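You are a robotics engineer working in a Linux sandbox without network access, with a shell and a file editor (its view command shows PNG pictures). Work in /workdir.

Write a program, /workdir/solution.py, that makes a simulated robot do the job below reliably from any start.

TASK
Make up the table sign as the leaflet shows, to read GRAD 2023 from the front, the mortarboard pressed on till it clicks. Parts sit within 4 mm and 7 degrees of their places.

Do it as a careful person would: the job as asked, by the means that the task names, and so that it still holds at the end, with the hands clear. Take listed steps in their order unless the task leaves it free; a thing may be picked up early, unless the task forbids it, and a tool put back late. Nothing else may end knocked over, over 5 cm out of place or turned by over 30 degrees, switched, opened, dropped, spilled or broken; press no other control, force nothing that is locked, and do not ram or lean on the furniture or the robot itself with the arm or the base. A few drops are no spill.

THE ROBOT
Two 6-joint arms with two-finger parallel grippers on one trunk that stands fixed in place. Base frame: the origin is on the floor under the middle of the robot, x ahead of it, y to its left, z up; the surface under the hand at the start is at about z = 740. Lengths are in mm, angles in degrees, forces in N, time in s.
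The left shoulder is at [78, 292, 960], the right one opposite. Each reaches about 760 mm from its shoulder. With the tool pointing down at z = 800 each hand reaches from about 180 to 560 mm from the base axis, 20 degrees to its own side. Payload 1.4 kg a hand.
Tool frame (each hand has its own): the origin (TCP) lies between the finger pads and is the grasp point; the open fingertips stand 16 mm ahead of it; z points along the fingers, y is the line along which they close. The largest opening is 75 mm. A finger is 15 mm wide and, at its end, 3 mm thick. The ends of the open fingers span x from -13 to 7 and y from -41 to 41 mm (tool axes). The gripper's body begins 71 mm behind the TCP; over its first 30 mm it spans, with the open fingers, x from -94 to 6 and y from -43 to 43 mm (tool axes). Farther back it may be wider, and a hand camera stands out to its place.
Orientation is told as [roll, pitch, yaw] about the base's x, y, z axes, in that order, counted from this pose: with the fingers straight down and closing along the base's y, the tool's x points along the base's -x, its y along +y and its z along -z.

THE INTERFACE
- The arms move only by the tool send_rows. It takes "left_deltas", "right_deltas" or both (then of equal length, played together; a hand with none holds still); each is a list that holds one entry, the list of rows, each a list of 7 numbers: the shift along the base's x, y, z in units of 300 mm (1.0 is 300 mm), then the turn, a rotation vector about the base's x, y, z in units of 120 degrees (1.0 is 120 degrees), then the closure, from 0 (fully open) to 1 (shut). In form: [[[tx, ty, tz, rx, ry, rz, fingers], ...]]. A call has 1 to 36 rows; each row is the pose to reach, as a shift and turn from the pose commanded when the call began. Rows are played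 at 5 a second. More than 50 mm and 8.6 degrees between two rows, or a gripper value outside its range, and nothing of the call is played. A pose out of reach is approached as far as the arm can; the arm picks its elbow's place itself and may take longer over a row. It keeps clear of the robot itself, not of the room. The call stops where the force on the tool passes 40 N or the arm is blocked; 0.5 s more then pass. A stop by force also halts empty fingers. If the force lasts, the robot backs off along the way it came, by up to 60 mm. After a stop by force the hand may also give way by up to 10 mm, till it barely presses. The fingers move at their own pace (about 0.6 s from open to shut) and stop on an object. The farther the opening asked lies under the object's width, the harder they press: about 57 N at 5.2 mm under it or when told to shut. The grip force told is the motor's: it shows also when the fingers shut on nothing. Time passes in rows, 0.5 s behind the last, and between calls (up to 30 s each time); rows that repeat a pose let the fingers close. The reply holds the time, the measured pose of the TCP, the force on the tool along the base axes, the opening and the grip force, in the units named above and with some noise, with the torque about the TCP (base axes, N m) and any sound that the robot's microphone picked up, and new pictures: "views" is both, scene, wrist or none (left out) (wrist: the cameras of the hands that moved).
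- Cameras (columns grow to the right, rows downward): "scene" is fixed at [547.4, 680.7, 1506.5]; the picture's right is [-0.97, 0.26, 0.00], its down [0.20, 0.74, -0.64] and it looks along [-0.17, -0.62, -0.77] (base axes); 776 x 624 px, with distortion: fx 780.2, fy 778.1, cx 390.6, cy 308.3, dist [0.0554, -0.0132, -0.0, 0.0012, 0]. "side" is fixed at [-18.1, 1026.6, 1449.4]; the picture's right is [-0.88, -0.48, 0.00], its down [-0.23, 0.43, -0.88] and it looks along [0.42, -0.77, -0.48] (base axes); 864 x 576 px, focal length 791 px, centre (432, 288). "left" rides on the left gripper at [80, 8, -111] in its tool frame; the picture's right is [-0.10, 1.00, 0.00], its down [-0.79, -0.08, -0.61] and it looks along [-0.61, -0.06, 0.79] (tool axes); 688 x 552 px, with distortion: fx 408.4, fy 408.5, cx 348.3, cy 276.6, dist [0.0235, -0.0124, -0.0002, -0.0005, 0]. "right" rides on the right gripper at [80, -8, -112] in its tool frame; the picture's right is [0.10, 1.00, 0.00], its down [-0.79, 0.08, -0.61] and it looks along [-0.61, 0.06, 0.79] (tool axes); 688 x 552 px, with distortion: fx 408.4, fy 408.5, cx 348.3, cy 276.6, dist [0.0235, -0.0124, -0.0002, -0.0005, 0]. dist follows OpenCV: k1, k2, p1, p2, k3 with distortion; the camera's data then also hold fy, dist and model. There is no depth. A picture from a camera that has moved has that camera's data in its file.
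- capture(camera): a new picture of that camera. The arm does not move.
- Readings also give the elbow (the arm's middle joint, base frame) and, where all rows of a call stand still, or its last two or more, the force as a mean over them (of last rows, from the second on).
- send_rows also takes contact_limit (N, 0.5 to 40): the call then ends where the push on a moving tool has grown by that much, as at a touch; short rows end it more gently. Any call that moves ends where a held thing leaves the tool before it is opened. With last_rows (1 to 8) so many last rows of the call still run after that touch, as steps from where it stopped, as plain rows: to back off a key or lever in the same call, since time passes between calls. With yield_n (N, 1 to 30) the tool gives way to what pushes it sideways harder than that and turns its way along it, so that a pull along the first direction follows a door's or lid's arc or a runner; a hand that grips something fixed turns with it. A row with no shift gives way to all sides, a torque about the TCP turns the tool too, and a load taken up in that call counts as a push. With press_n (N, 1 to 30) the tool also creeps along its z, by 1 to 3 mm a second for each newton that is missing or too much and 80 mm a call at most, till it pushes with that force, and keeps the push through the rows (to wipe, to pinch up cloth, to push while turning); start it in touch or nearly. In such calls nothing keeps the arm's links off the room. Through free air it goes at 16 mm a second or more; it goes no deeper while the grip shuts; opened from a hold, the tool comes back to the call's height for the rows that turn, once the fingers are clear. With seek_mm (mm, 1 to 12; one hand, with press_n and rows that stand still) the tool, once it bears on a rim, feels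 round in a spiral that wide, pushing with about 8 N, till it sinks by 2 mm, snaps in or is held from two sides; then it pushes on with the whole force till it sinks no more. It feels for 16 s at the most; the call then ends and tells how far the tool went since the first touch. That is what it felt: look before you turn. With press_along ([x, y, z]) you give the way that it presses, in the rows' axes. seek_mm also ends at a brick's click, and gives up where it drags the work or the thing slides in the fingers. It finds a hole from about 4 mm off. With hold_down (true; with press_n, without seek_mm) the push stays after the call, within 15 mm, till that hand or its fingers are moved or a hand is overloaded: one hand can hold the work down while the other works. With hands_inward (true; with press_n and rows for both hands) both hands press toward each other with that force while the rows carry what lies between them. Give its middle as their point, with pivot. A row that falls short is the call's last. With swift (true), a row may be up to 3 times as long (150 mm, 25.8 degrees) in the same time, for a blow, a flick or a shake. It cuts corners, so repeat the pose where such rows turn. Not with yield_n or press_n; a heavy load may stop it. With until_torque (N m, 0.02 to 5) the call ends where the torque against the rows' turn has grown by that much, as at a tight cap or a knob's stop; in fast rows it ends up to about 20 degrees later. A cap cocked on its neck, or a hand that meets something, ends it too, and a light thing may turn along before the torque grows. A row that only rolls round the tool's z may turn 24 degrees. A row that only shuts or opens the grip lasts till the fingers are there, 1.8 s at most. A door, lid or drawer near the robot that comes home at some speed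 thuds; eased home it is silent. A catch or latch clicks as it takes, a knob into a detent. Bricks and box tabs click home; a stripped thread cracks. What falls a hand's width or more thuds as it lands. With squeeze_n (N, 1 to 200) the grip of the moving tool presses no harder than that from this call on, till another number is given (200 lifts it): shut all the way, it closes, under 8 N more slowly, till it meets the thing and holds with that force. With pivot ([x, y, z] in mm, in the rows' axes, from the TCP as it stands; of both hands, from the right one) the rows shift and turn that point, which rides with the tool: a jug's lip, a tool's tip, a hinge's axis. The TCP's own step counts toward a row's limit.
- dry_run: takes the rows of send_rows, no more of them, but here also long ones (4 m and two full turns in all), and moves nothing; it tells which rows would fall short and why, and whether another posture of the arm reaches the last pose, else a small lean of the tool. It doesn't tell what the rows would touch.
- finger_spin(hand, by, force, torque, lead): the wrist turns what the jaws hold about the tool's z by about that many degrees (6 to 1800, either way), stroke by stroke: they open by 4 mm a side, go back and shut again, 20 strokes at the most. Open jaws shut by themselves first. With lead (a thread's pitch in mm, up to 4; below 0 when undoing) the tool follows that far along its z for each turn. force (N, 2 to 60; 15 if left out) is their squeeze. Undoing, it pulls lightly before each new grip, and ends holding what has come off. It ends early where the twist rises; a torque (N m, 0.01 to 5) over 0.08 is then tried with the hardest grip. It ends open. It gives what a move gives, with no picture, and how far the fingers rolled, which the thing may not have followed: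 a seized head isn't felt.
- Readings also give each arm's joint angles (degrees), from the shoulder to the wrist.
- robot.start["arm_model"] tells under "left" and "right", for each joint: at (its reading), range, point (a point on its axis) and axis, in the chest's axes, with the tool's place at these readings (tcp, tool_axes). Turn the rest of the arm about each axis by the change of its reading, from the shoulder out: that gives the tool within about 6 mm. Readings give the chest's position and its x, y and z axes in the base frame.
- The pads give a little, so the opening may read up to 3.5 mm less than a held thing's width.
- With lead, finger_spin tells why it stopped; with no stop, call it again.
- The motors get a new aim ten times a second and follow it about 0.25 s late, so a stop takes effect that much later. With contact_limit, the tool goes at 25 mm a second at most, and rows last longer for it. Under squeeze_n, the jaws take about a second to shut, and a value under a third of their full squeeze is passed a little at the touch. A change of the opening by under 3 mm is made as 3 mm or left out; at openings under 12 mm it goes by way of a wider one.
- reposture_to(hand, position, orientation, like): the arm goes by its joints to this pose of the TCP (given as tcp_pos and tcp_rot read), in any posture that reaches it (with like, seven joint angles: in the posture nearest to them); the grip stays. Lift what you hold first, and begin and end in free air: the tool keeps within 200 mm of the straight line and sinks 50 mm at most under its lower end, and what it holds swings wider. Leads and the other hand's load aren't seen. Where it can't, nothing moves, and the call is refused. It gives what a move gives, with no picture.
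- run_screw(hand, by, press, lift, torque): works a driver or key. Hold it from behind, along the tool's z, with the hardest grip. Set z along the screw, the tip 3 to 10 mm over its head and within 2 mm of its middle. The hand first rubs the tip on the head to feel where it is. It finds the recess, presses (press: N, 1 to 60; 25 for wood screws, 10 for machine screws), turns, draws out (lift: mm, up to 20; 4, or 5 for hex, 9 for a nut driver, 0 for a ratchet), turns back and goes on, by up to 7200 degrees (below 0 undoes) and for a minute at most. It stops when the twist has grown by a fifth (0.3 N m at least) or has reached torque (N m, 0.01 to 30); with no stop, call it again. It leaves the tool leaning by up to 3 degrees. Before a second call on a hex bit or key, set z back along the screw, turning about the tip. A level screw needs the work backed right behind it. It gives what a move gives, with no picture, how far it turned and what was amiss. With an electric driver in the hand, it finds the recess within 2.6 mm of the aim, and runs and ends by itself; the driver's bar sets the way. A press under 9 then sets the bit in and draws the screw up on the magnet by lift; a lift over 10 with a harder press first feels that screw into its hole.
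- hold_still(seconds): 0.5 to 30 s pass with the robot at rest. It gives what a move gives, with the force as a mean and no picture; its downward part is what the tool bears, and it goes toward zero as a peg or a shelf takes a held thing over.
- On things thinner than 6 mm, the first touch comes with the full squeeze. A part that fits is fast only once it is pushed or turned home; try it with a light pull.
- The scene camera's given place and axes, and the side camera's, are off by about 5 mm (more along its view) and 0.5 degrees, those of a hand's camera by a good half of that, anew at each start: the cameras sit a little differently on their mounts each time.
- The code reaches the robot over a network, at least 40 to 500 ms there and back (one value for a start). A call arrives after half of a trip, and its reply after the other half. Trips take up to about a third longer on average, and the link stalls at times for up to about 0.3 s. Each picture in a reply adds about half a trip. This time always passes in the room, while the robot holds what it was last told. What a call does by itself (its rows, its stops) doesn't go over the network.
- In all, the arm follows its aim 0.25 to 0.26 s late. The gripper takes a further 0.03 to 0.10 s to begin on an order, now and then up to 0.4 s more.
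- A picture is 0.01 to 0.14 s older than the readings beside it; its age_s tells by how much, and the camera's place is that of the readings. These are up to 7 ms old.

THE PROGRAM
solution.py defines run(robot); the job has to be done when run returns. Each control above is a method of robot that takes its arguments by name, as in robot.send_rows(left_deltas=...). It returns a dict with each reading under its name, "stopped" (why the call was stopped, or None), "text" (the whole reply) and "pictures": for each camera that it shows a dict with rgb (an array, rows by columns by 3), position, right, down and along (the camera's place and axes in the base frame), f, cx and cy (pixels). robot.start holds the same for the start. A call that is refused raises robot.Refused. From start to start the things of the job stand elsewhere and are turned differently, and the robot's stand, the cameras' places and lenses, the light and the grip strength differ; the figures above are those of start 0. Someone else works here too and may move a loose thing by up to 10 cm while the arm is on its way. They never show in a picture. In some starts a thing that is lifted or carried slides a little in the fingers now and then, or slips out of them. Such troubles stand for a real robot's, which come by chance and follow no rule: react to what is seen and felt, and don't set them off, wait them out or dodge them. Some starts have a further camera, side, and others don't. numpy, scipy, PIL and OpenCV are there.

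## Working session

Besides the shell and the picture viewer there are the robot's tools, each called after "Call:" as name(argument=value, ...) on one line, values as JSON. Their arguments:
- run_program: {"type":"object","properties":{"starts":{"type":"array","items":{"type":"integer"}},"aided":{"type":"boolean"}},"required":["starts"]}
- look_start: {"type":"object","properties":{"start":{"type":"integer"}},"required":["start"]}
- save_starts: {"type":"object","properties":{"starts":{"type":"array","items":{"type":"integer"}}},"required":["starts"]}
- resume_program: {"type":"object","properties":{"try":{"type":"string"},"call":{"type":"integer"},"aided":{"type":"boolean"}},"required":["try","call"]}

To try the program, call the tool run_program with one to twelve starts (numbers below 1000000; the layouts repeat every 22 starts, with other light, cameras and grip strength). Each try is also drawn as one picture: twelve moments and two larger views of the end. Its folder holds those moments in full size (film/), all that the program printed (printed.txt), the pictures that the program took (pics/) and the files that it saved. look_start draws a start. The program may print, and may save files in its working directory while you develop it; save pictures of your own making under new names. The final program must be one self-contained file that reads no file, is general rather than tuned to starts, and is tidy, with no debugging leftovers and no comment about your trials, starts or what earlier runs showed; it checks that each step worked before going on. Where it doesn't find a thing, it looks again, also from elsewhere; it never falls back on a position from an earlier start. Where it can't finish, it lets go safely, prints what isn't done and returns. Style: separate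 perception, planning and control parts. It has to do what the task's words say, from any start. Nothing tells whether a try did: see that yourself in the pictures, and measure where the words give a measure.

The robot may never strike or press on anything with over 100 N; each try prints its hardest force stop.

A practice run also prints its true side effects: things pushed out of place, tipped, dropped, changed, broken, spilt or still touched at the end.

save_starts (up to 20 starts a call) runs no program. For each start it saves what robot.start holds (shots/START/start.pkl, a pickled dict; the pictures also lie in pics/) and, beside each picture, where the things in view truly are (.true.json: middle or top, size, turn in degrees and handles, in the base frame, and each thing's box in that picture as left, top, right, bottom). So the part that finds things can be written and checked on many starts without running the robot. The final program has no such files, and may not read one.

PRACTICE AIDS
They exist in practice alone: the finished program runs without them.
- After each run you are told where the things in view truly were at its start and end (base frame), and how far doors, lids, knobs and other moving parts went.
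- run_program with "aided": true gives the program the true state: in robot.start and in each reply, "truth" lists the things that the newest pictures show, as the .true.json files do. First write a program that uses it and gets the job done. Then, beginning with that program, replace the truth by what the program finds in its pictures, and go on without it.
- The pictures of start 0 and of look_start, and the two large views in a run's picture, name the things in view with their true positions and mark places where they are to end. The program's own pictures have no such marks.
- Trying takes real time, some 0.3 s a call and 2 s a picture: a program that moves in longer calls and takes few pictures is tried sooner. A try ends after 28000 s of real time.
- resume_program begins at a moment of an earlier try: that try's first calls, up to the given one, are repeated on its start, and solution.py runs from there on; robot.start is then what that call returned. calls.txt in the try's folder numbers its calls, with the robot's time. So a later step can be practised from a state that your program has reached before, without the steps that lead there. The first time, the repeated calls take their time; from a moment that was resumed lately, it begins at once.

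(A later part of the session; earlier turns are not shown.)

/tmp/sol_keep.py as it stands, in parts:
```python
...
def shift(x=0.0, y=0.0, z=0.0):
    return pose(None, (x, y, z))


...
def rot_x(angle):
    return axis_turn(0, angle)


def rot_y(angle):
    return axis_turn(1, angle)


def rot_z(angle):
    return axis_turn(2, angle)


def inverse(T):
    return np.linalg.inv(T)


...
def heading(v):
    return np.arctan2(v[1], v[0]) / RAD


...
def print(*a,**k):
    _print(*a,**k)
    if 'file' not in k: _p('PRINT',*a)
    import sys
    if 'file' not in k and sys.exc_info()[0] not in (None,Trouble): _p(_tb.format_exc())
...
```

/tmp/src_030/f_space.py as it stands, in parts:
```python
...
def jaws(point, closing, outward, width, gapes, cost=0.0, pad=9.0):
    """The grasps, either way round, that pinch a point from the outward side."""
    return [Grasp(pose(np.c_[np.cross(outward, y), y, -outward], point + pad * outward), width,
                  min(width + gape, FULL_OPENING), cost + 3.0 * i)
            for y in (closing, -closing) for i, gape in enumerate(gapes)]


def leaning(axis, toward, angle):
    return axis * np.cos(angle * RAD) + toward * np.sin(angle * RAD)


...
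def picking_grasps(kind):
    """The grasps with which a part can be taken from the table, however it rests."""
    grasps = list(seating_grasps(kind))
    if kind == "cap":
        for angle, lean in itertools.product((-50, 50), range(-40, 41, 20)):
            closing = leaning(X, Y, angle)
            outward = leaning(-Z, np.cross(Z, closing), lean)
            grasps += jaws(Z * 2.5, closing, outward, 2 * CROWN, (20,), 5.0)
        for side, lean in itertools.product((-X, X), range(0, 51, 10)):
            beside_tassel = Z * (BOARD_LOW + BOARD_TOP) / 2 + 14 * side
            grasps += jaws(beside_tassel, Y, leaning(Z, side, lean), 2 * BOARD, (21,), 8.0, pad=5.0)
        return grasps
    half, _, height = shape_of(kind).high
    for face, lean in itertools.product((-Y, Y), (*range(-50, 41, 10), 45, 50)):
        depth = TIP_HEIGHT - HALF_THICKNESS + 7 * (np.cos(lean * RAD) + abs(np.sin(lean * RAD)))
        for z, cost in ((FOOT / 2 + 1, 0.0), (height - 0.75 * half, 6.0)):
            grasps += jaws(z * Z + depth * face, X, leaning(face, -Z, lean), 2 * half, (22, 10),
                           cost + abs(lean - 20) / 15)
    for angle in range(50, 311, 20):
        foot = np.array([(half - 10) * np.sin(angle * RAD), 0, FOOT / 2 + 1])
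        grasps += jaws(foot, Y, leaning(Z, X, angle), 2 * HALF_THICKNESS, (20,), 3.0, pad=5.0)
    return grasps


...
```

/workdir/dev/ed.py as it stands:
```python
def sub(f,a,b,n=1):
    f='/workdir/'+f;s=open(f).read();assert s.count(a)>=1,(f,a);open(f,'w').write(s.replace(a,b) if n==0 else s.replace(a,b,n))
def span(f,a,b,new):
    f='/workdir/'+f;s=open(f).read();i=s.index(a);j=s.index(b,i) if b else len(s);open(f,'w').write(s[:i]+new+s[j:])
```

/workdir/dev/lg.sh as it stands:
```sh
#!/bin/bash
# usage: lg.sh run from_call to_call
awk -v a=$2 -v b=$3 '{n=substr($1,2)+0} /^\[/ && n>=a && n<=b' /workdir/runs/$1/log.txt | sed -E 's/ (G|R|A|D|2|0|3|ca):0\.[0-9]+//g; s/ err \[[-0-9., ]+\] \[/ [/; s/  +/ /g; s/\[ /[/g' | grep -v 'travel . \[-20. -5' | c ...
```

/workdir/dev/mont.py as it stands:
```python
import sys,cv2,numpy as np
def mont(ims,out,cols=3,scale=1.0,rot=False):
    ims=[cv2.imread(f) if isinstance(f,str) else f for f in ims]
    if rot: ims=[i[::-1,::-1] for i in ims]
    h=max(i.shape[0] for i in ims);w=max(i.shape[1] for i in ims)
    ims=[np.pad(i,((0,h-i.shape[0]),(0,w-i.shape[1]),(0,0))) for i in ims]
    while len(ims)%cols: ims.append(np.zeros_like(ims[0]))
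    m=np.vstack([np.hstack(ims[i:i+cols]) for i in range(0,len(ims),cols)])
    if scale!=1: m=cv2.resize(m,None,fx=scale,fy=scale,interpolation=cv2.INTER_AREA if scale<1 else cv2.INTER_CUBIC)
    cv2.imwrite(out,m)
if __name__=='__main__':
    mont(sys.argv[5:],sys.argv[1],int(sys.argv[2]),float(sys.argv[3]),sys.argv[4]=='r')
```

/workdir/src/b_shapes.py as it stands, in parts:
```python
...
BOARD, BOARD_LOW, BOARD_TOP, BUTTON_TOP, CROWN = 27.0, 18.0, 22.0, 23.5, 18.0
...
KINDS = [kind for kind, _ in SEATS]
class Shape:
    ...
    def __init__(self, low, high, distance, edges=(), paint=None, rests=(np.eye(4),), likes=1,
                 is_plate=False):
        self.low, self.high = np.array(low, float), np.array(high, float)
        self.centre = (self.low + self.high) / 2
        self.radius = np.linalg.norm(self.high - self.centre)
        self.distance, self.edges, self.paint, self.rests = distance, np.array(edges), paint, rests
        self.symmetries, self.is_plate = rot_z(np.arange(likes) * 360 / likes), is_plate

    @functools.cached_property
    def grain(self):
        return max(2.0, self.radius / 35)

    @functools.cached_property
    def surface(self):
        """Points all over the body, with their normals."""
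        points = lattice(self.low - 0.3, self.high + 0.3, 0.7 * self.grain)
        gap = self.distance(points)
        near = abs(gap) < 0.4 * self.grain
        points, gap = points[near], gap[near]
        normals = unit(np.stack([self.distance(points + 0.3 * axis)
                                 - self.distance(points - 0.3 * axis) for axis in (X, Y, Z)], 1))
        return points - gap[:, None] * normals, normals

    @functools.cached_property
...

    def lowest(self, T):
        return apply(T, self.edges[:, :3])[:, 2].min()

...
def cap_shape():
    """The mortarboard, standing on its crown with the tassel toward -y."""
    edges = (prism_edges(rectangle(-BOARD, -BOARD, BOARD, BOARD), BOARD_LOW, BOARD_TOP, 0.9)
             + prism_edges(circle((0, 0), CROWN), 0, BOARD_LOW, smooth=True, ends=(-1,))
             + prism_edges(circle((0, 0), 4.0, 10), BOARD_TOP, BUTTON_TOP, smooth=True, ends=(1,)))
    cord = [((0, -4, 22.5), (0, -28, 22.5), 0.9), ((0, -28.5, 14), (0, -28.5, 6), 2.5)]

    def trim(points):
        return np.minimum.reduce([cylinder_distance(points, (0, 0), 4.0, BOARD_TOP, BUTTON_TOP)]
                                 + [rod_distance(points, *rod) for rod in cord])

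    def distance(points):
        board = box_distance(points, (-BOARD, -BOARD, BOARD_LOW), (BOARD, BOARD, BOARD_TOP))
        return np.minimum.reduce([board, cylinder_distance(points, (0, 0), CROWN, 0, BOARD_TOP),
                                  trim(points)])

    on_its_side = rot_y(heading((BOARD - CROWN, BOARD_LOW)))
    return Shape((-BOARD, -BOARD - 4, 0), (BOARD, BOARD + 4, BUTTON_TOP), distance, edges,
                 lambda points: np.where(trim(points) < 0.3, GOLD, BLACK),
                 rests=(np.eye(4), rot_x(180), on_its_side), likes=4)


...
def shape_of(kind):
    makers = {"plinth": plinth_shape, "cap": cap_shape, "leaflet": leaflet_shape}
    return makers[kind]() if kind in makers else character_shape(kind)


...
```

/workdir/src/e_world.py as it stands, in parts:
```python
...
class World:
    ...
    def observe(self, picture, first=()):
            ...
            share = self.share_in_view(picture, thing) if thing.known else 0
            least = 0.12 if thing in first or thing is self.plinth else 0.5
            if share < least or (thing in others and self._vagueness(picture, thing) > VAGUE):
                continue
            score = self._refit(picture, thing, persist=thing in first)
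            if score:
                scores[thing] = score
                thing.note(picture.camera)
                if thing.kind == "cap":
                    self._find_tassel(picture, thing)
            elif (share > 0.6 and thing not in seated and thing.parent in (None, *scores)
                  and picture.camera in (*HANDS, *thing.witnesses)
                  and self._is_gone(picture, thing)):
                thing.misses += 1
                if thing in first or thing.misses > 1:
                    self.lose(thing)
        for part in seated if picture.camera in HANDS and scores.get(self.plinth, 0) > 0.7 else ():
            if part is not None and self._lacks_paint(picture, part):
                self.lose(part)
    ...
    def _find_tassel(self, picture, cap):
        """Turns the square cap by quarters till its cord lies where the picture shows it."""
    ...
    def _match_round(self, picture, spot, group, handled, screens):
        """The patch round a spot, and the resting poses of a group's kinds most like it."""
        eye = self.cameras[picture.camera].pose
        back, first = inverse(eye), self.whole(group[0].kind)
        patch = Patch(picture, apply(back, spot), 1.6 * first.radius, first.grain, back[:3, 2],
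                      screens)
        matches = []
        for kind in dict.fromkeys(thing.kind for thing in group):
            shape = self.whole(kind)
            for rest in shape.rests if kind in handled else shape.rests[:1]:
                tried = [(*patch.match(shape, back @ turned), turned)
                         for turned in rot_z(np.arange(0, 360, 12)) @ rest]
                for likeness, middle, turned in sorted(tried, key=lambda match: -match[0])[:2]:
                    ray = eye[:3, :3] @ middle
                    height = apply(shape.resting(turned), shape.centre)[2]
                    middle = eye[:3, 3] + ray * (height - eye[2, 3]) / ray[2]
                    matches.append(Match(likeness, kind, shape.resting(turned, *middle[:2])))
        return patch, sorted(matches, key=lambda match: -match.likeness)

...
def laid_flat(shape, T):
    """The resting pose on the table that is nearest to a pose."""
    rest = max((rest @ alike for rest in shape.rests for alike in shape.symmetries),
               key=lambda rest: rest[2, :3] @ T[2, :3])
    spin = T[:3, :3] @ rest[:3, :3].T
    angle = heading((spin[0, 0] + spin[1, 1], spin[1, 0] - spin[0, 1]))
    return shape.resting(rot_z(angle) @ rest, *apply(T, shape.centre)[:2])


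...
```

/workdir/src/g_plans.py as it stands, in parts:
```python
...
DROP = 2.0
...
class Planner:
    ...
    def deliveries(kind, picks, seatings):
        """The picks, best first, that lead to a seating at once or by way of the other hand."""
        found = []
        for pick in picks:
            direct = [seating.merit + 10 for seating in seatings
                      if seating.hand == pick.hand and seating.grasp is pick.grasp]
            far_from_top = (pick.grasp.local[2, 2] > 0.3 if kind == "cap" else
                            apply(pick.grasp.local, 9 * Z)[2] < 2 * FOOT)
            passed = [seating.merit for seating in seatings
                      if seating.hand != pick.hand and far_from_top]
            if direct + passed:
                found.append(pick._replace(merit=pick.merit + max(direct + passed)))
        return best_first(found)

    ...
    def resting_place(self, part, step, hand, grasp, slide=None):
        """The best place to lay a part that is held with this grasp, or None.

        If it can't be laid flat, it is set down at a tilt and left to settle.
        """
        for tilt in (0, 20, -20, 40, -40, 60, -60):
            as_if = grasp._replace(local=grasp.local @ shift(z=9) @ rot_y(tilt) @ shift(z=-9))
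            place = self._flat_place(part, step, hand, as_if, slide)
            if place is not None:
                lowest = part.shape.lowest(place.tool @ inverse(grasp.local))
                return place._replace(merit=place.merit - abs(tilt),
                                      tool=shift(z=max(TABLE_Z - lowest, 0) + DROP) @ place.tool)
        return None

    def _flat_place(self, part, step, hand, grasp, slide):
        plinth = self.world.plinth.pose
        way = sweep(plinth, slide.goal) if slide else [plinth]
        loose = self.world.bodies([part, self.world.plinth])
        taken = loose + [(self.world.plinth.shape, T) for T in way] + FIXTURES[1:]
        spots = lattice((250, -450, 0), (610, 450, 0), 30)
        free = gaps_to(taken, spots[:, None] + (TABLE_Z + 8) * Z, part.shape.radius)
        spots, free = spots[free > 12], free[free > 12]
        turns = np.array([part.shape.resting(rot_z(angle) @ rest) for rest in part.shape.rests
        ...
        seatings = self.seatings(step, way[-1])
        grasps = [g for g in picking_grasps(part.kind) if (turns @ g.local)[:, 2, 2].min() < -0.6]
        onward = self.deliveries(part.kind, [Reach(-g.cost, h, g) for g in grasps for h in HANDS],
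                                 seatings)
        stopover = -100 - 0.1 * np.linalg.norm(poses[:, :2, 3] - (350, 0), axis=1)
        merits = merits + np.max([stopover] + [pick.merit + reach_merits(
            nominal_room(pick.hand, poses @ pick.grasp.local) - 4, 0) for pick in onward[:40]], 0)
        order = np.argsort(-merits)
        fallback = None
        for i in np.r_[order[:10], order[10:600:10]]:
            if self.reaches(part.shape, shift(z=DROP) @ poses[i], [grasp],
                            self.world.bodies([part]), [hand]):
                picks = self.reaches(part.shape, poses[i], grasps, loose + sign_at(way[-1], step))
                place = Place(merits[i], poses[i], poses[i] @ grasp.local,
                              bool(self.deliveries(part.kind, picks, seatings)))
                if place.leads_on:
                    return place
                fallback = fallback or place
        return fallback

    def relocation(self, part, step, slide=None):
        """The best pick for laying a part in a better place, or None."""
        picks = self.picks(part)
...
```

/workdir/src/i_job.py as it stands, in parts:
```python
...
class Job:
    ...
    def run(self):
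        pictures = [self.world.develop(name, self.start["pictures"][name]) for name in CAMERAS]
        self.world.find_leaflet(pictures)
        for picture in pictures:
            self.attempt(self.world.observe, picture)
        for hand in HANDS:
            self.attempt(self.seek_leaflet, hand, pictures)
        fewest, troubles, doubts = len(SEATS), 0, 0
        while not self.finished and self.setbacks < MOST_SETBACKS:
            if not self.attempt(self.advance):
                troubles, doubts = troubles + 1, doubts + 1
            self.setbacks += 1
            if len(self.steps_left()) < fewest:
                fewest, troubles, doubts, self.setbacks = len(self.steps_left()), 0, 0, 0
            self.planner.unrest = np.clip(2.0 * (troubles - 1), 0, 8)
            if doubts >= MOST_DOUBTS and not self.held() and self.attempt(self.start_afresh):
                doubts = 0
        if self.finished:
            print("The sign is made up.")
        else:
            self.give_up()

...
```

```bash
cd /workdir; cat > /tmp/e.py <<'E'
exec(open('/workdir/dev/ed.py').read())
F='src/f_space.py'
span(F,"        for side, lean in itertools.product((-X, X), range(0, 51, 10)):","        return grasps\n    half, _, height",'''        for side, closing, least in ((-X, Y, 0), (X, Y, 0), (-Y, X, 60), (Y, X, 60)):
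            point = Z * (BOARD_LOW + BOARD_TOP) / 2 + 14 * side
            for lean in range(least, 121, 10):
                grasps += jaws(point, closing, leaning(Z, side, lean), 2 * BOARD, (21,), 8.0, pad=5.0)
''')
E
python3 /tmp/e.py; python3 dev/t_cap.py 0 40
```

```text
031_start237 [ 294. -349.] up[0.9 0.  0.4] y[10, 0, 21]z[-0.9, -0.0, 0.3]c+1o75 0.4s
031_start217 [465. 166.] up[ 0.  -0.9  0.4] [x[0, -10, 19]z[-0.0, 0.9, -0.3]c-1o75 > [520. 210.] up1.0 rel0.94 ] x[0, 0, 16]z[-0.0, -0.0, -1.0]c+0o64 0.5s
031_start234 [ 531. -344.] up[0.9 0.  0.4] [y[10, 0, 19]z[-1.0, -0.0, -0.2]c-1o75 > [ 520. -330.] up1.0 rel0.77 ] x[0, -1, 16]z[-0.0, -0.2, -1.0]c-1o64 0.9s
031_start231 [ 503. -229.] up[ 0.  -0.9  0.4] [x[0, -10, 19]z[-0.0, 1.0, -0.2]c-1o75 > [250. -60.] up1.0 rel0.77 ] x[0, 0, 16]z[-0.0, -0.0, -1.0]c+0o64 1.1s
031_start223 [484. 101.] up[-0.9  0.   0.4] [y[-10, 0, 21]z[1.0, 0.0, 0.2]c-1o75 > [480.  94.] up0.4 rel0.45 ] y[-11, 0, 22]z[0.9, 0.0, 0.5]c-1o75 2.0s
031_start223 [607. 344.] up[ 0.  -0.9  0.4] x[0, 1, 16]z[-0.0, 0.2, -1.0]c+1o64 0.1s
031_start231 [504.  10.] up[0.9 0.  0.4] NORELOC None 0.1s
031_start231 [575. 303.] up[-0.   0.9  0.4] [x[0, -1, 16]z[-0.0, -0.2, -1.0]c+1o75 > [490. 300.] up1.0 rel1.00 ] x[0, 1, 16]z[-0.0, 0.2, -1.0]c+1o64 0.5s
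031_start233 [ 570. -200.] up[ 0.  -0.9  0.4] [x[0, 1, 16]z[-0.0, 0.3, -0.9]c+1o75 > [ 490. -270.] up1.0 rel1.00 ] x[0, -1, 16]z[-0.0, -0.2, -1.0]c-1o64 0.6s
031_start231 [554. 208.] up[-0.9  0.   0.4] [y[-13, 0, 16]z[0.2, -0.0, -1.0]c+1o75 > [430. 240.] up1.0 rel1.00 ] x[0, 1, 16]z[-0.0, 0.2, -1.0]c+1o64 0.7s
031_start223 [418. 199.] up[ 0.  -0.9  0.4] x[0, 2, 17]z[-0.0, 0.5, -0.9]c-1o64 0.1s
031_start235 [ 400. -214.] up[-0.9  0.   0.4] [y[-11, 0, 18]z[0.9, -0.0, -0.5]c-1o75 > [ 338. -220.] up0.4 rel0.45 ] y[-10, 0, 21]z[0.9, 0.0, 0.3]c+1o75 1.1s
031_start238 [ 394. -286.] up[ 0.  -0.9  0.4] x[0, 3, 17]z[-0.0, 0.6, -0.8]c-1o64 0.1s
031_start238 [428. 326.] up[ 0.  -0.9  0.4] x[0, 3, 17]z[-0.0, 0.8, -0.6]c+1o64 0.1s
031_start238 [489. 347.] up[-0.9  0.   0.4] [y[-13, 0, 16]z[0.2, -0.0, -1.0]c+1o75 > [460. 360.] up1.0 rel1.00 ] x[0, 0, 16]z[-0.0, -0.0, -1.0]c+0o64 0.6s
031_start232 [512.   2.] up[-0.9  0.   0.4] [y[-10, 0, 20]z[1.0, -0.0, -0.0]c-1o75 > [335. 201.] up0.4 rel0.45 ] y[-10, 0, 21]z[0.9, 0.0, 0.3]c-1o75 0.4s
031_start232 [ 581. -259.] up[ 0.  -0.9  0.4] [x[0, 1, 16]z[-0.0, 0.2, -1.0]c+1o75 > [ 250. -180.] up1.0 rel1.00 ] x[0, -1, 16]z[-0.0, -0.3, -0.9]c-1o64 0.5s
031_start223 [ 580. -335.] up[0.9 0.  0.4] [y[10, 0, 20]z[-1.0, -0.0, -0.0]c-1o75 > [ 520. -330.] up1.0 rel0.77 ] x[0, -1, 16]z[-0.0, -0.2, -1.0]c-1o64 1.5s
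031_start223 [ 576. -245.] up[ 0.  -0.9  0.4] [x[0, -10, 20]z[-0.0, 1.0, -0.0]c-1o75 > [280. 270.] up1.0 rel0.77 ] x[0, 0, 16]z[-0.0, -0.0, -1.0]c+0o64 1.8s
031_start233 [535.  -7.] up[ 0.  -0.9  0.4] [x[0, -10, 21]z[0.0, 1.0, 0.2]c-1o75 > [460.  90.] up1.0 rel0.50 ] x[0, 0, 16]z[-0.0, -0.0, -1.0]c+0o64 7.2s
031_start230 [ 588. -319.] up[0.9 0.  0.4] [y[13, 0, 16]z[-0.2, -0.0, -1.0]c+1o75 > [ 460. -330.] up1.0 rel1.00 ] x[0, 0, 16]z[-0.0, -0.0, -1.0]c+0o64 0.4s
031_start232 [290. 164.] up[-0.9  0.   0.4] [y[-10, 0, 20]z[1.0, -0.0, -0.0]c-1o75 > [305. 171.] up0.4 rel0.45 ] y[-10, 0, 21]z[0.9, 0.0, 0.3]c-1o75 0.9s
031_start234 [434. 299.] up[-0.9  0.   0.4] [y[-11, 0, 18]z[0.9, -0.0, -0.5]c-1o75 > [285. 249.] up0.4 rel0.45 ] y[-10, 0, 21]z[0.9, 0.0, 0.3]c+1o75 1.7s
031_start236 [599.  39.] up[ 0.  -0.9  0.4] x[0, 1, 16]z[-0.0, 0.2, -1.0]c+1o64 0.1s
031_start236 [ 564. -202.] up[-0.   0.9  0.4] [x[0, 10, 21]z[-0.0, -0.9, 0.3]c-1o75 > [490. 120.] up1.0 rel0.50 ] x[0, 0, 16]z[-0.0, -0.0, -1.0]c+0o64 5.5s
031_start223 [470.  28.] up[-0.9  0.   0.4] [y[-13, 0, 16]z[0.2, -0.0, -1.0]c+1o75 > [430. 150.] up1.0 rel1.00 ] x[0, 0, 16]z[-0.0, -0.0, -1.0]c+0o64 0.8s
031_start236 [583. -82.] up[ 0.  -0.9  0.4] NORELOC None 1.6s
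031_start234 [ 561. -245.] up[-0.9  0.   0.4] [y[-13, 0, 16]z[0.3, -0.0, -0.9]c+1o75 > [ 520. -240.] up1.0 rel1.00 ] x[0, -1, 16]z[-0.0, -0.2, -1.0]c-1o64 0.7s
031_start234 [303. 220.] up[-0.9  0.   0.4] [y[-11, 0, 17]z[0.8, -0.0, -0.6]c+1o75 > [285. 219.] up0.4 rel0.45 ] y[-10, 0, 21]z[0.9, 0.0, 0.3]c+1o75 1.7s
031_start237 [324. 265.] up[0.9 0.  0.4] y[10, 0, 21]z[-0.9, -0.0, 0.3]c+1o75 0.2s
031_start238 [ 518. -132.] up[-0.   0.9  0.4] [x[0, 10, 20]z[-0.0, -1.0, -0.0]c-1o75 > [310. -90.] up1.0 rel0.77 ] x[0, 2, 17]z[-0.0, 0.5, -0.9]c-1o64 2.3s
031_start238 [555.  15.] up[-0.   0.9  0.4] [x[0, 10, 21]z[-0.0, -1.0, 0.2]c-1o75 > [490. 180.] up1.0 rel0.50 ] x[0, -1, 16]z[-0.0, -0.2, -1.0]c-1o64 1.9s
031_start234 [ 371. -222.] up[-0.   0.9  0.4] [x[0, 10, 21]z[-0.0, -0.9, 0.3]c-1o75 > [ 370. -270.] up1.0 rel0.50 ] x[0, -1, 16]z[-0.0, -0.2, -1.0]c-1o64 5.3s
031_start230 [490. 331.] up[ 0.  -0.9  0.4] x[0, 3, 17]z[-0.0, 0.8, -0.6]c-1o64 0.1s
031_start233 [ 556. -166.] up[ 0.  -0.9  0.4] [x[0, 1, 16]z[-0.0, 0.2, -1.0]c+1o75 > [ 490. -270.] up1.0 rel1.00 ] x[0, -1, 16]z[-0.0, -0.2, -1.0]c-1o64 0.7s
031_start233 [ 514. -224.] up[-0.9  0.   0.4] [y[-13, 0, 16]z[0.2, -0.0, -1.0]c+1o75 > [ 520. -270.] up1.0 rel1.00 ] x[0, -1, 16]z[-0.0, -0.2, -1.0]c-1o64 0.6s
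031_start235 [ 444. -298.] up[ 0.  -0.9  0.4] [x[0, 3, 17]z[-0.0, 0.8, -0.6]c-1o75 > [250. -60.] up1.0 rel1.00 ] x[0, 0, 16]z[-0.0, -0.0, -1.0]c+0o64 1.2s
031_start233 [272. 192.] up[-0.9  0.   0.4] [y[-11, 0, 17]z[0.6, -0.0, -0.8]c-1o75 > [340. 180.] up1.0 rel1.00 ] x[0, 0, 16]z[-0.0, -0.0, -1.0]c+0o64 0.9s
031_start233 [424. 296.] up[0.9 0.  0.4] y[11, 0, 22]z[-0.9, -0.0, 0.5]c-1o75 0.2s
031_start223 [ 312. -293.] up[ 0.  -0.9  0.4] [x[0, 3, 17]z[-0.0, 0.6, -0.8]c-1o75 > [ 520. -240.] up1.0 rel1.00 ] x[0, -1, 16]z[-0.0, -0.2, -1.0]c-1o64 1.0s
```

```bash
cd /workdir; cat > /tmp/e.py <<'E'
exec(open('/workdir/dev/ed.py').read())
F='src/f_space.py';B='src/b_shapes.py';W='src/e_world.py'
span(F,"            for lean in range(least, 121, 10):","        return grasps\n    half, _, height",'''            for lean in range(least, 121, 10):
                grasps += jaws(point, closing, leaning(Z, side, lean), 2 * BOARD, (21,),
                               8 + lean / 15, pad=5.0)
''')
sub(B,"    on_its_side = rot_y(heading((BOARD - CROWN, BOARD_LOW)))\n","    on_its_sides = rot_y(heading((BOARD - CROWN, BOARD_LOW))) @ rot_z([0, 90, 180, 270])\n")
sub(B,"rot_x(180), on_its_side), likes=4)","rot_x(180), *on_its_sides), likes=4)")
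sub(B,"    def lowest(self, T):",'''    @functools.cached_property
    def stances(self):
        """Those ways of resting in which the edges look different."""
        return [rest for i, rest in enumerate(self.rests)
                if not any(np.allclose(rest[2], (earlier @ alike)[2])
                           for earlier in self.rests[:i] for alike in self.symmetries)]

    def lowest(self, T):''')
sub(W,"for rest in shape.rests if kind in handled else shape.rests[:1]:","for rest in shape.stances if kind in handled else shape.rests[:1]:")
sub(W,"    rest = max((rest @ alike for rest in shape.rests for alike in shape.symmetries),\n               key=lambda rest: rest[2, :3] @ T[2, :3])\n","    rest = max(shape.rests, key=lambda rest: rest[2, :3] @ T[2, :3])\n")
E
python3 /tmp/e.py; python3 dev/t_cap.py 0 16; python3 - <<'E'
exec(open('/workdir/dev/lib.py').read())
print([(k,len(shape_of(k).stances)) for k in KINDS])
E
python3 dev/build.py d snap=031_start234:439
```

```text
031_start237 [ 294. -349.] up[0.9 0.  0.4] y[10, 0, 21]z[-0.9, -0.0, 0.3]c+1o75 0.5s
031_start217 [465. 166.] up[ 0.  -0.9  0.4] [x[0, -10, 19]z[-0.0, 0.9, -0.3]c-1o75 > [488. 140.] up0.4 rel0.45 ] x[0, 1, 16]z[-0.0, 0.2, -1.0]c+1o64 1.2s
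031_start234 [ 531. -344.] up[0.9 0.  0.4] [y[10, 0, 19]z[-1.0, -0.0, -0.2]c-1o75 > [ 515. -339.] up0.4 rel0.45 ] y[10, 0, 21]z[-0.9, -0.0, 0.3]c+1o75 1.0s
031_start231 [ 503. -229.] up[ 0.  -0.9  0.4] [x[0, -10, 19]z[-0.0, 0.9, -0.3]c-1o75 > [ 372. -220.] up0.4 rel0.45 ] x[0, 2, 17]z[-0.0, 0.5, -0.9]c+1o64 0.6s
031_start223 [484. 101.] up[-0.9  0.   0.4] [y[-10, 0, 19]z[1.0, -0.0, -0.2]c-1o75 > [455.  99.] up0.4 rel0.45 ] [y[-10, 0, 19]z[0.9, -0.0, -0.3]c-1o75 > [419. 120.] up0.4 rel0.45 ] [y[-10, 0, 19]z[0.9, -0.0, -0.3]c-1o75 > [419. 120.] up0.4 rel0.45 ] None 5.4s
031_start223 [607. 344.] up[ 0.  -0.9  0.4] x[0, 1, 16]z[-0.0, 0.2, -1.0]c+1o64 0.1s
031_start231 [504.  10.] up[0.9 0.  0.4] NORELOC None 0.1s
031_start231 [575. 303.] up[-0.   0.9  0.4] [x[0, -1, 16]z[-0.0, -0.2, -1.0]c+1o75 > [490. 300.] up1.0 rel1.00 ] x[0, 1, 16]z[-0.0, 0.2, -1.0]c+1o64 0.7s
031_start233 [ 570. -200.] up[ 0.  -0.9  0.4] [x[0, 1, 16]z[-0.0, 0.3, -0.9]c+1o75 > [ 490. -270.] up1.0 rel1.00 ] x[0, -1, 16]z[-0.0, -0.2, -1.0]c-1o64 0.7s
031_start231 [554. 208.] up[-0.9  0.   0.4] [y[-13, 0, 16]z[0.2, -0.0, -1.0]c+1o75 > [430. 240.] up1.0 rel1.00 ] x[0, 1, 16]z[-0.0, 0.2, -1.0]c+1o64 0.8s
031_start223 [418. 199.] up[ 0.  -0.9  0.4] x[0, 2, 17]z[-0.0, 0.5, -0.9]c-1o64 0.1s
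031_start235 [ 400. -214.] up[-0.9  0.   0.4] [y[-11, 0, 18]z[0.9, -0.0, -0.5]c-1o75 > [ 338. -220.] up0.4 rel0.45 ] y[-10, 0, 21]z[0.9, 0.0, 0.3]c+1o75 1.3s
031_start238 [ 394. -286.] up[ 0.  -0.9  0.4] x[0, 3, 17]z[-0.0, 0.6, -0.8]c-1o64 0.1s
031_start238 [428. 326.] up[ 0.  -0.9  0.4] x[0, 3, 17]z[-0.0, 0.8, -0.6]c+1o64 0.1s
031_start238 [489. 347.] up[-0.9  0.   0.4] [y[-13, 0, 16]z[0.2, -0.0, -1.0]c+1o75 > [460. 360.] up1.0 rel1.00 ] x[0, 0, 16]z[-0.0, -0.0, -1.0]c+0o64 0.7s
031_start232 [512.   2.] up[-0.9  0.   0.4] [y[-10, 0, 20]z[1.0, -0.0, -0.0]c-1o75 > [335. 201.] up0.4 rel0.45 ] y[-10, 0, 21]z[0.9, 0.0, 0.3]c-1o75 0.6s
[('G', 6), ('R', 6), ('A', 4), ('D', 6), ('2', 6), ('0', 4), ('2', 6), ('3', 6), ('cap', 3)]
```

Call:
resume_program(try="031_start234", call=439)

```text
start 234: the program ran to its end; ended at 856 s after 59 calls; force stops 0; side effects: none; picture: runs/033_start234/film.png
truly, at the start (base frame, mm): sign plinth middle [463.0, -34.0, 779.0], turned -171.0 degrees; g-shaped letter middle [557.0, -394.0, 748.0], turned -83.0 degrees; r-shaped letter middle [667.0, 106.0, 748.0], turned -71.0 degrees; a-shaped letter middle [550.0, -177.0, 748.0], turned -62.0 degrees; d-shaped letter middle [624.0, 247.0, 748.0], turned -79.0 degrees; two-shaped numeral middle [335.0, -210.0, 748.0], turned -63.0 degrees; zero-shaped numeral middle [407.0, 233.0, 748.0], turned -117.0 degrees; two-shaped numeral middle [558.0, 148.0, 748.0], turned -122.0 degrees; three-shaped numeral middle [506.0, -291.0, 748.0], turned -80.0 degrees; mortarboard middle [344.0, -301.0, 751.0], turned -74.0 degrees
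truly, at the end (base frame, mm): sign plinth middle [360.0, -24.0, 779.0], turned 130.0 degrees; g-shaped letter middle [400.0, -120.0, 846.0], turned 130.0 degrees; r-shaped letter middle [359.0, -69.0, 846.0], turned 130.0 degrees; a-shaped letter middle [316.0, -18.0, 846.0], turned 129.0 degrees; d-shaped letter middle [274.0, 33.0, 846.0], turned 130.0 degrees; two-shaped numeral middle [390.0, -12.0, 781.0], turned 129.0 degrees; zero-shaped numeral middle [421.0, -50.0, 781.0], turned 129.0 degrees; two-shaped numeral middle [453.0, -89.0, 781.0], turned 129.0 degrees; three-shaped numeral middle [358.0, 26.0, 781.0], turned 129.0 degrees; mortarboard middle [324.0, 80.0, 791.0], turned 130.0 degrees
The sign is made up.
calls 498 pics 213 clock 856 cpu 9
```

```bash
cd /workdir; dev/lg.sh 033_start234 430 500 170 | grep -v "glide\|scene"; r=runs/033_start234; python3 dev/mont.py /tmp/m.jpg 4 0.55 n $(ls $r/o*_right.jpg | head -8)
```

```text
[442 0] pic 188 left 0.0s
[442 0] pic 189 right 0.1s
[442 0] SURVEY
[445 770] pic 191 left 0.0s
[446 770] pic 192 right pl:0.82 0.3s
[446 770] RELOCATE cap 8
[446 770] COME_DOWN cap right y[-12, 0, 17]z[0.5, -0.0, -0.87]c+1o75 m20
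[447 775] travel r [-1. -4. 146. 5. 88. 2.] [346.1 -300.5 838.8]
[449 775] pic 194 right ca*:0.71 cap[346.1 -300.6 763.4]@-180 0.2s
[449 775] confirm cap True
[451 778] pic 195 right ca*:0.92 cap[347.2 -300.8 762.6]@-180 0.1s
[454 783] grip r 54.0 53.1 True moved [-1. -0.4 -0.7 -0. -0. -0.1]
[456 785] pic 196 right ca*:0.90 capheld[-0.1 -0.2 1.1 -0.1 -1.4 -0.2] 0.1s
[456 785] LAY_DOWN cap 8 
[457 790] travel r [-23. 39. 103. 55. 63. 56.] [373.7 -317.1 821.9]
[461 795] pic 197 right ca*:0.92 cap[370.9 -300.1 751.8]@100 0.1s
[461 795] SURVEY
[464 800] pic 199 left 0.0s
[465 800] pic 200 right pl:0.82 0.1s
[465 800] COME_DOWN cap right x[0, -1, 16]z[-0.0, -0.17, -0.98]c-1o75 m26
[466 804] travel r [-0. 19. 120. 29. 87. -6.] [371.8 -300.6 821.4]
[468 804] pic 202 right ca*:0.94 pl:0.92 cap[371.3 -299.7 751.9]@100 0.1s
[470 806] pic 203 right ca*:0.94 cap[371.3 -299.7 751.9]@100 0.1s
[473 811] grip r 54.0 53.1 True moved [0.4 -0.5 0.4 -0.2 -0.1 -0.2]
[475 813] pic 204 right ca*:0.91 pl:0.92 capheld[-0.4 -0.2 -0.8 -0. -0.2 -0.2] 0.1s
[475 813] SEAT cap 8
[476 820] travel r [55. 45. 70. 53. 90. 19.] [315.5 73.5 847. ]
[477 820] pic 205 right ca*:0.86 | MISS capseat[-1.2 0.3 43.1 0.3 0.1 -0.5] 0.1s
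[477 820] WATCH_FACE left cap
[478 825] travel l [-21. 15. 122. 59. 35. -100.] [328.5 280.9 880.7]
[479 825] pic 206 left pl*:0.73 ca*:0.59 capseat[-0.4 1.3 41.9 0.5 0.3 -90.5] 0.3s
[480 825] pic 207 right ca*:0.91 | MISS capseat[-0.4 1.3 41.9 0.4 -0.1 -0.5] 0.1s
[480 825] INSERT cap 8 
[482 828] pic 208 right | MISS capseat[-0.1 -1.3 20.4 -0.2 0.1 -0.2] 0.0s
[489 841] press r (array([3.5, -0.2, 23.3]), (10, 15, 20, 25, 30, 35)) {} moved [-1. -0.3 -1.8 -0.2 -0.1 0.3] F [-0.7 -0.9 2.8]
[492 845] pic 209 left pl*:0.76 ca*:0.76 capseat[0.3 0.2 0.5 0.2 0.2 0.4] 0.2s
[493 845] pic 210 right ca*:0.94 | MISS capseat[0.3 0.2 0.5 0.2 0.1 0.3] 0.1s
[493 845] SURVEY
[497 856] pic 212 left 0.0s
[498 856] pic 213 right pl:0.86 0.1s
[498 856] PRINT The sign is made up.
```

View /tmp/m.jpg

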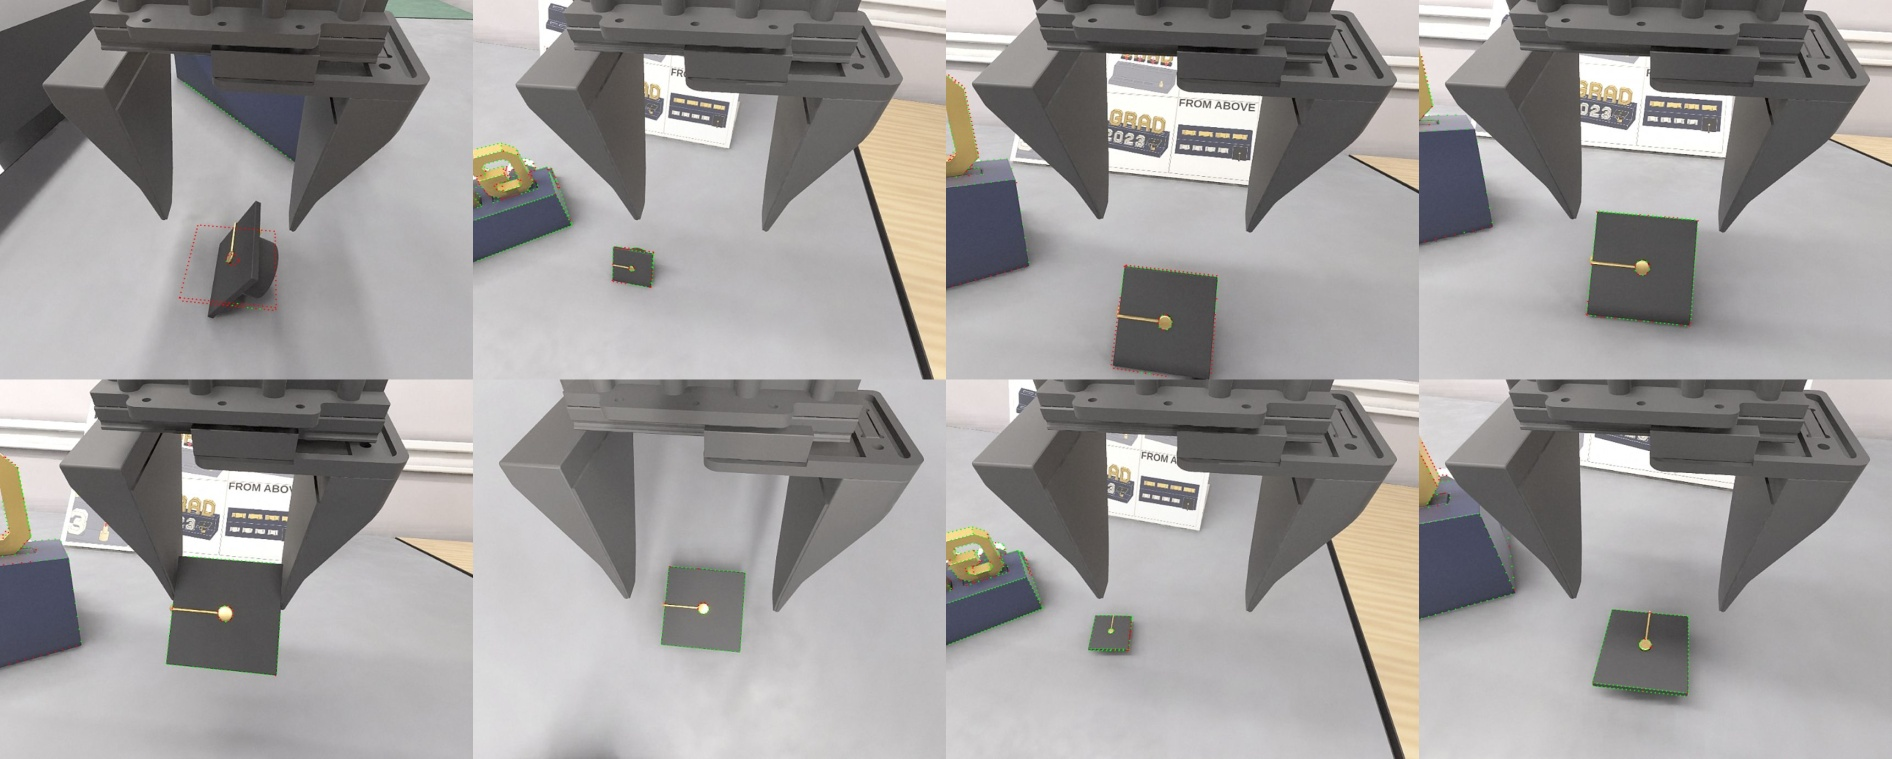

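```bash
cd /workdir; cat > /tmp/e.py <<'E'
exec(open('/workdir/dev/ed.py').read())
W='src/e_world.py';J='src/i_job.py';P='src/g_plans.py'
sub(W,'''                if thing.kind == "cap":
                    self._find_tassel(picture, thing)
            elif''','''                if thing.kind == "cap" and thing.parent is None:
                    self._find_tassel(picture, thing)
            elif''')
sub(P,'pick.grasp.local[2, 2] > 0.3 if kind == "cap"','pick.grasp.local[2, 2] > 0.6 if kind == "cap"')
span(P,"        for tilt in (0, 20, -20, 40, -40, 60, -60):","    def _flat_place",'''        fallback = None
        for tilt in (0, 20, -20, 40, -40, 60, -60):
            as_if = grasp._replace(local=grasp.local @ shift(z=9) @ rot_y(tilt) @ shift(z=-9))
            place = self._flat_place(part, step, hand, as_if, slide)
            if place is not None:
                lowest = part.shape.lowest(place.tool @ inverse(grasp.local))
                place = place._replace(merit=place.merit - abs(tilt),
                                       tool=shift(z=max(TABLE_Z - lowest, 0) + DROP) @ place.tool)
                if place.leads_on and abs(tilt) < 45:
                    return place
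                fallback = fallback or place
        return fallback

''')
sub(J,"np.clip(2.0 * (troubles - 1), 0, 8)","np.clip(2.0 * max(troubles - 1, self.setbacks - 3), 0, 8)")
E
python3 /tmp/e.py; python3 dev/t_cap.py 0 30; python3 dev/t_plan.py 0 1 2 3 4 5 6 7
```

```text
031_start237 [ 294. -349.] up[0.9 0.  0.4] [y[12, 0, 17]z[-0.5, -0.0, -0.9]c+1o75 > [ 280. -360.] up1.0 rel1.00 ] x[0, -1, 16]z[-0.0, -0.2, -1.0]c-1o64 0.7s
031_start217 [465. 166.] up[ 0.  -0.9  0.4] [x[0, -10, 19]z[-0.0, 0.9, -0.3]c-1o75 > [488. 140.] up0.4 rel0.45 ] x[0, 1, 16]z[-0.0, 0.2, -1.0]c+1o64 0.5s
031_start234 [ 531. -344.] up[0.9 0.  0.4] [y[10, 0, 19]z[-0.9, -0.0, -0.3]c-1o75 > [ 520. -330.] up1.0 rel0.94 ] x[0, -1, 16]z[-0.0, -0.2, -1.0]c-1o64 28.2s
031_start231 [ 503. -229.] up[ 0.  -0.9  0.4] [x[0, -10, 19]z[-0.0, 0.9, -0.3]c-1o75 > [ 372. -220.] up0.4 rel0.45 ] x[0, 2, 17]z[-0.0, 0.5, -0.9]c+1o64 0.6s
031_start223 [484. 101.] up[-0.9  0.   0.4] [y[-10, 0, 19]z[0.9, -0.0, -0.3]c-1o75 > [460.  90.] up1.0 rel0.94 ] x[0, -1, 16]z[-0.0, -0.2, -1.0]c-1o64 30.4s
031_start223 [607. 344.] up[ 0.  -0.9  0.4] x[0, 1, 16]z[-0.0, 0.2, -1.0]c+1o64 0.1s
031_start231 [504.  10.] up[0.9 0.  0.4] NORELOC None 0.1s
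031_start231 [575. 303.] up[-0.   0.9  0.4] [x[0, -1, 16]z[-0.0, -0.2, -1.0]c+1o75 > [490. 300.] up1.0 rel1.00 ] x[0, 1, 16]z[-0.0, 0.2, -1.0]c+1o64 0.6s
031_start233 [ 570. -200.] up[ 0.  -0.9  0.4] [x[0, 1, 16]z[-0.0, 0.3, -0.9]c+1o75 > [ 490. -270.] up1.0 rel1.00 ] x[0, -1, 16]z[-0.0, -0.2, -1.0]c-1o64 0.6s
031_start231 [554. 208.] up[-0.9  0.   0.4] [y[-13, 0, 16]z[0.2, -0.0, -1.0]c+1o75 > [430. 240.] up1.0 rel1.00 ] x[0, 1, 16]z[-0.0, 0.2, -1.0]c+1o64 0.7s
031_start223 [418. 199.] up[ 0.  -0.9  0.4] x[0, 2, 17]z[-0.0, 0.5, -0.9]c-1o64 0.1s
031_start235 [ 400. -214.] up[-0.9  0.   0.4] [y[-11, 0, 18]z[0.9, -0.0, -0.5]c-1o75 > [ 250. -120.] up1.0 rel0.94 ] x[0, 1, 16]z[-0.0, 0.2, -1.0]c+1o64 10.6s
031_start238 [ 394. -286.] up[ 0.  -0.9  0.4] x[0, 3, 17]z[-0.0, 0.6, -0.8]c-1o64 0.1s
031_start238 [428. 326.] up[ 0.  -0.9  0.4] x[0, 3, 17]z[-0.0, 0.8, -0.6]c+1o64 0.1s
031_start238 [489. 347.] up[-0.9  0.   0.4] [y[-13, 0, 16]z[0.2, -0.0, -1.0]c+1o75 > [460. 360.] up1.0 rel1.00 ] x[0, 0, 16]z[-0.0, -0.0, -1.0]c+0o64 0.6s
031_start232 [512.   2.] up[-0.9  0.   0.4] [y[-10, 0, 20]z[1.0, -0.0, -0.0]c-1o75 > [520. 240.] up1.0 rel0.77 ] x[0, -1, 16]z[-0.0, -0.2, -1.0]c-1o64 13.6s
031_start232 [ 581. -259.] up[ 0.  -0.9  0.4] [x[0, 1, 16]z[-0.0, 0.2, -1.0]c+1o75 > [430. -60.] up1.0 rel1.00 ] x[0, -1, 16]z[-0.0, -0.2, -1.0]c-1o64 3.8s
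031_start223 [ 580. -335.] up[0.9 0.  0.4] [y[10, 0, 20]z[-1.0, -0.0, -0.0]c-1o75 > [ 520. -330.] up1.0 rel0.77 ] x[0, -1, 16]z[-0.0, -0.2, -1.0]c-1o64 28.7s
031_start223 [ 576. -245.] up[ 0.  -0.9  0.4] [x[0, -10, 20]z[-0.0, 1.0, -0.0]c-1o75 > [ 312. -220.] up0.4 rel0.45 ] x[0, 3, 17]z[-0.0, 0.6, -0.8]c+1o64 0.7s
031_start233 [535.  -7.] up[ 0.  -0.9  0.4] [x[0, -10, 21]z[0.0, 1.0, 0.2]c-1o75 > [495. 129.] up0.4 rel0.45 ] x[0, 1, 16]z[-0.0, 0.3, -0.9]c+1o64 2.3s
031_start230 [ 588. -319.] up[0.9 0.  0.4] [y[13, 0, 16]z[-0.2, -0.0, -1.0]c+1o75 > [ 460. -330.] up1.0 rel1.00 ] x[0, 0, 16]z[-0.0, -0.0, -1.0]c+0o64 0.5s
031_start232 [290. 164.] up[-0.9  0.   0.4] [y[-10, 0, 20]z[1.0, -0.0, -0.0]c-1o75 > [340. 210.] up1.0 rel0.77 ] x[0, -1, 16]z[-0.0, -0.2, -1.0]c-1o64 45.8s
031_start234 [434. 299.] up[-0.9  0.   0.4] [y[-11, 0, 18]z[0.9, -0.0, -0.5]c-1o75 > [430. 300.] up1.0 rel0.94 ] x[0, 0, 16]z[-0.0, -0.0, -1.0]c+0o64 8.9s
031_start236 [599.  39.] up[ 0.  -0.9  0.4] x[0, 1, 16]z[-0.0, 0.2, -1.0]c+1o64 0.1s
031_start236 [ 564. -202.] up[-0.   0.9  0.4] [x[0, 10, 19]z[-0.0, -1.0, -0.2]c+1o75 > [ 490. -240.] up1.0 rel0.77 ] x[0, -1, 16]z[-0.0, -0.2, -1.0]c-1o64 63.6s
031_start223 [470.  28.] up[-0.9  0.   0.4] [y[-13, 0, 16]z[0.2, -0.0, -1.0]c+1o75 > [430. 150.] up1.0 rel1.00 ] x[0, 0, 16]z[-0.0, -0.0, -1.0]c+0o64 0.8s
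031_start236 [583. -82.] up[ 0.  -0.9  0.4] [x[0, -11, 22]z[0.0, 0.9, 0.5]c-1o75 > [522. 160.] up0.4 rel0.45 ] x[0, 2, 17]z[-0.0, 0.5, -0.9]c+1o64 0.3s
031_start234 [ 561. -245.] up[-0.9  0.   0.4] [y[-13, 0, 16]z[0.2, -0.0, -1.0]c+1o75 > [ 520. -270.] up1.0 rel1.00 ] x[0, -1, 16]z[-0.0, -0.2, -1.0]c-1o64 0.6s
031_start234 [303. 220.] up[-0.9  0.   0.4] [y[-11, 0, 17]z[0.8, -0.0, -0.6]c+1o75 > [310. 240.] up1.0 rel0.94 ] x[0, 0, 16]z[-0.0, -0.0, -1.0]c+0o64 17.8s
031_start237 [324. 265.] up[0.9 0.  0.4] [y[12, 0, 17]z[-0.5, -0.0, -0.9]c-1o75 > [310. 270.] up1.0 rel1.00 ] x[0, 0, 16]z[-0.0, -0.0, -1.0]c+0o64 0.6s
0 [482.  68.] -13 -> [350.  40.] 47 l  G:r106 R:l105 A:r114 D:l85 2:r107 0:l94 2:l91 3:r107 [cap>250,210] cap:l58 14.5s
1 [450.  -1.] 180 -> [330. 100.] 120 l  G:r104 R:l101 A:r94 D:l74 2:r93 0:l99 2:l85 3:r101 [cap>250,-60] cap:l61 16.1s
2 [516.  48.] -89 -> [330.  20.] -69 l  [2>329,239] [cap>250,-150] G:r115 R:l106 A:r109 D:l109 2:r106 0:l107 2:l104 3:r107 cap:l48 15.2s
3 [ 525. -116.] -172 -> [350. -40.] 128 r  [2>402,74] G:r97 R:r94 A:r104 D:l109 2:r82 0:l108 2:l106 3:r94 [cap>280,-210] cap:r58 17.2s
4 [372. -19.] -152 -> [370.   0.] -172 l  G:r97 R:l106 A:r101 D:l111 2:r90 0:l97 2:l103 3:r91 cap:r53 14.5s
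5 [474.   8.] 170 -> [330.   0.] 110 l  [cap>280,-270] G:r90 R:l98 A:r102 D:l93 2:r78 0:l103 2:l96 3:r92 cap:r50 16.9s
6 [400. -64.] 9 G:r108 [R>475,259] R:l107 A:r101 D:l91 2:r98 0:l103 2:l101 3:r71 cap:r50 10.2s
7 [ 440. -111.] 171 [G>295,79] G:l105 R:l106 A:r82 D:l114 [2>250,-2] 2:l91 0:l98 2:l104 3:r87 [cap>370,-300] cap:r61 7.3s
```

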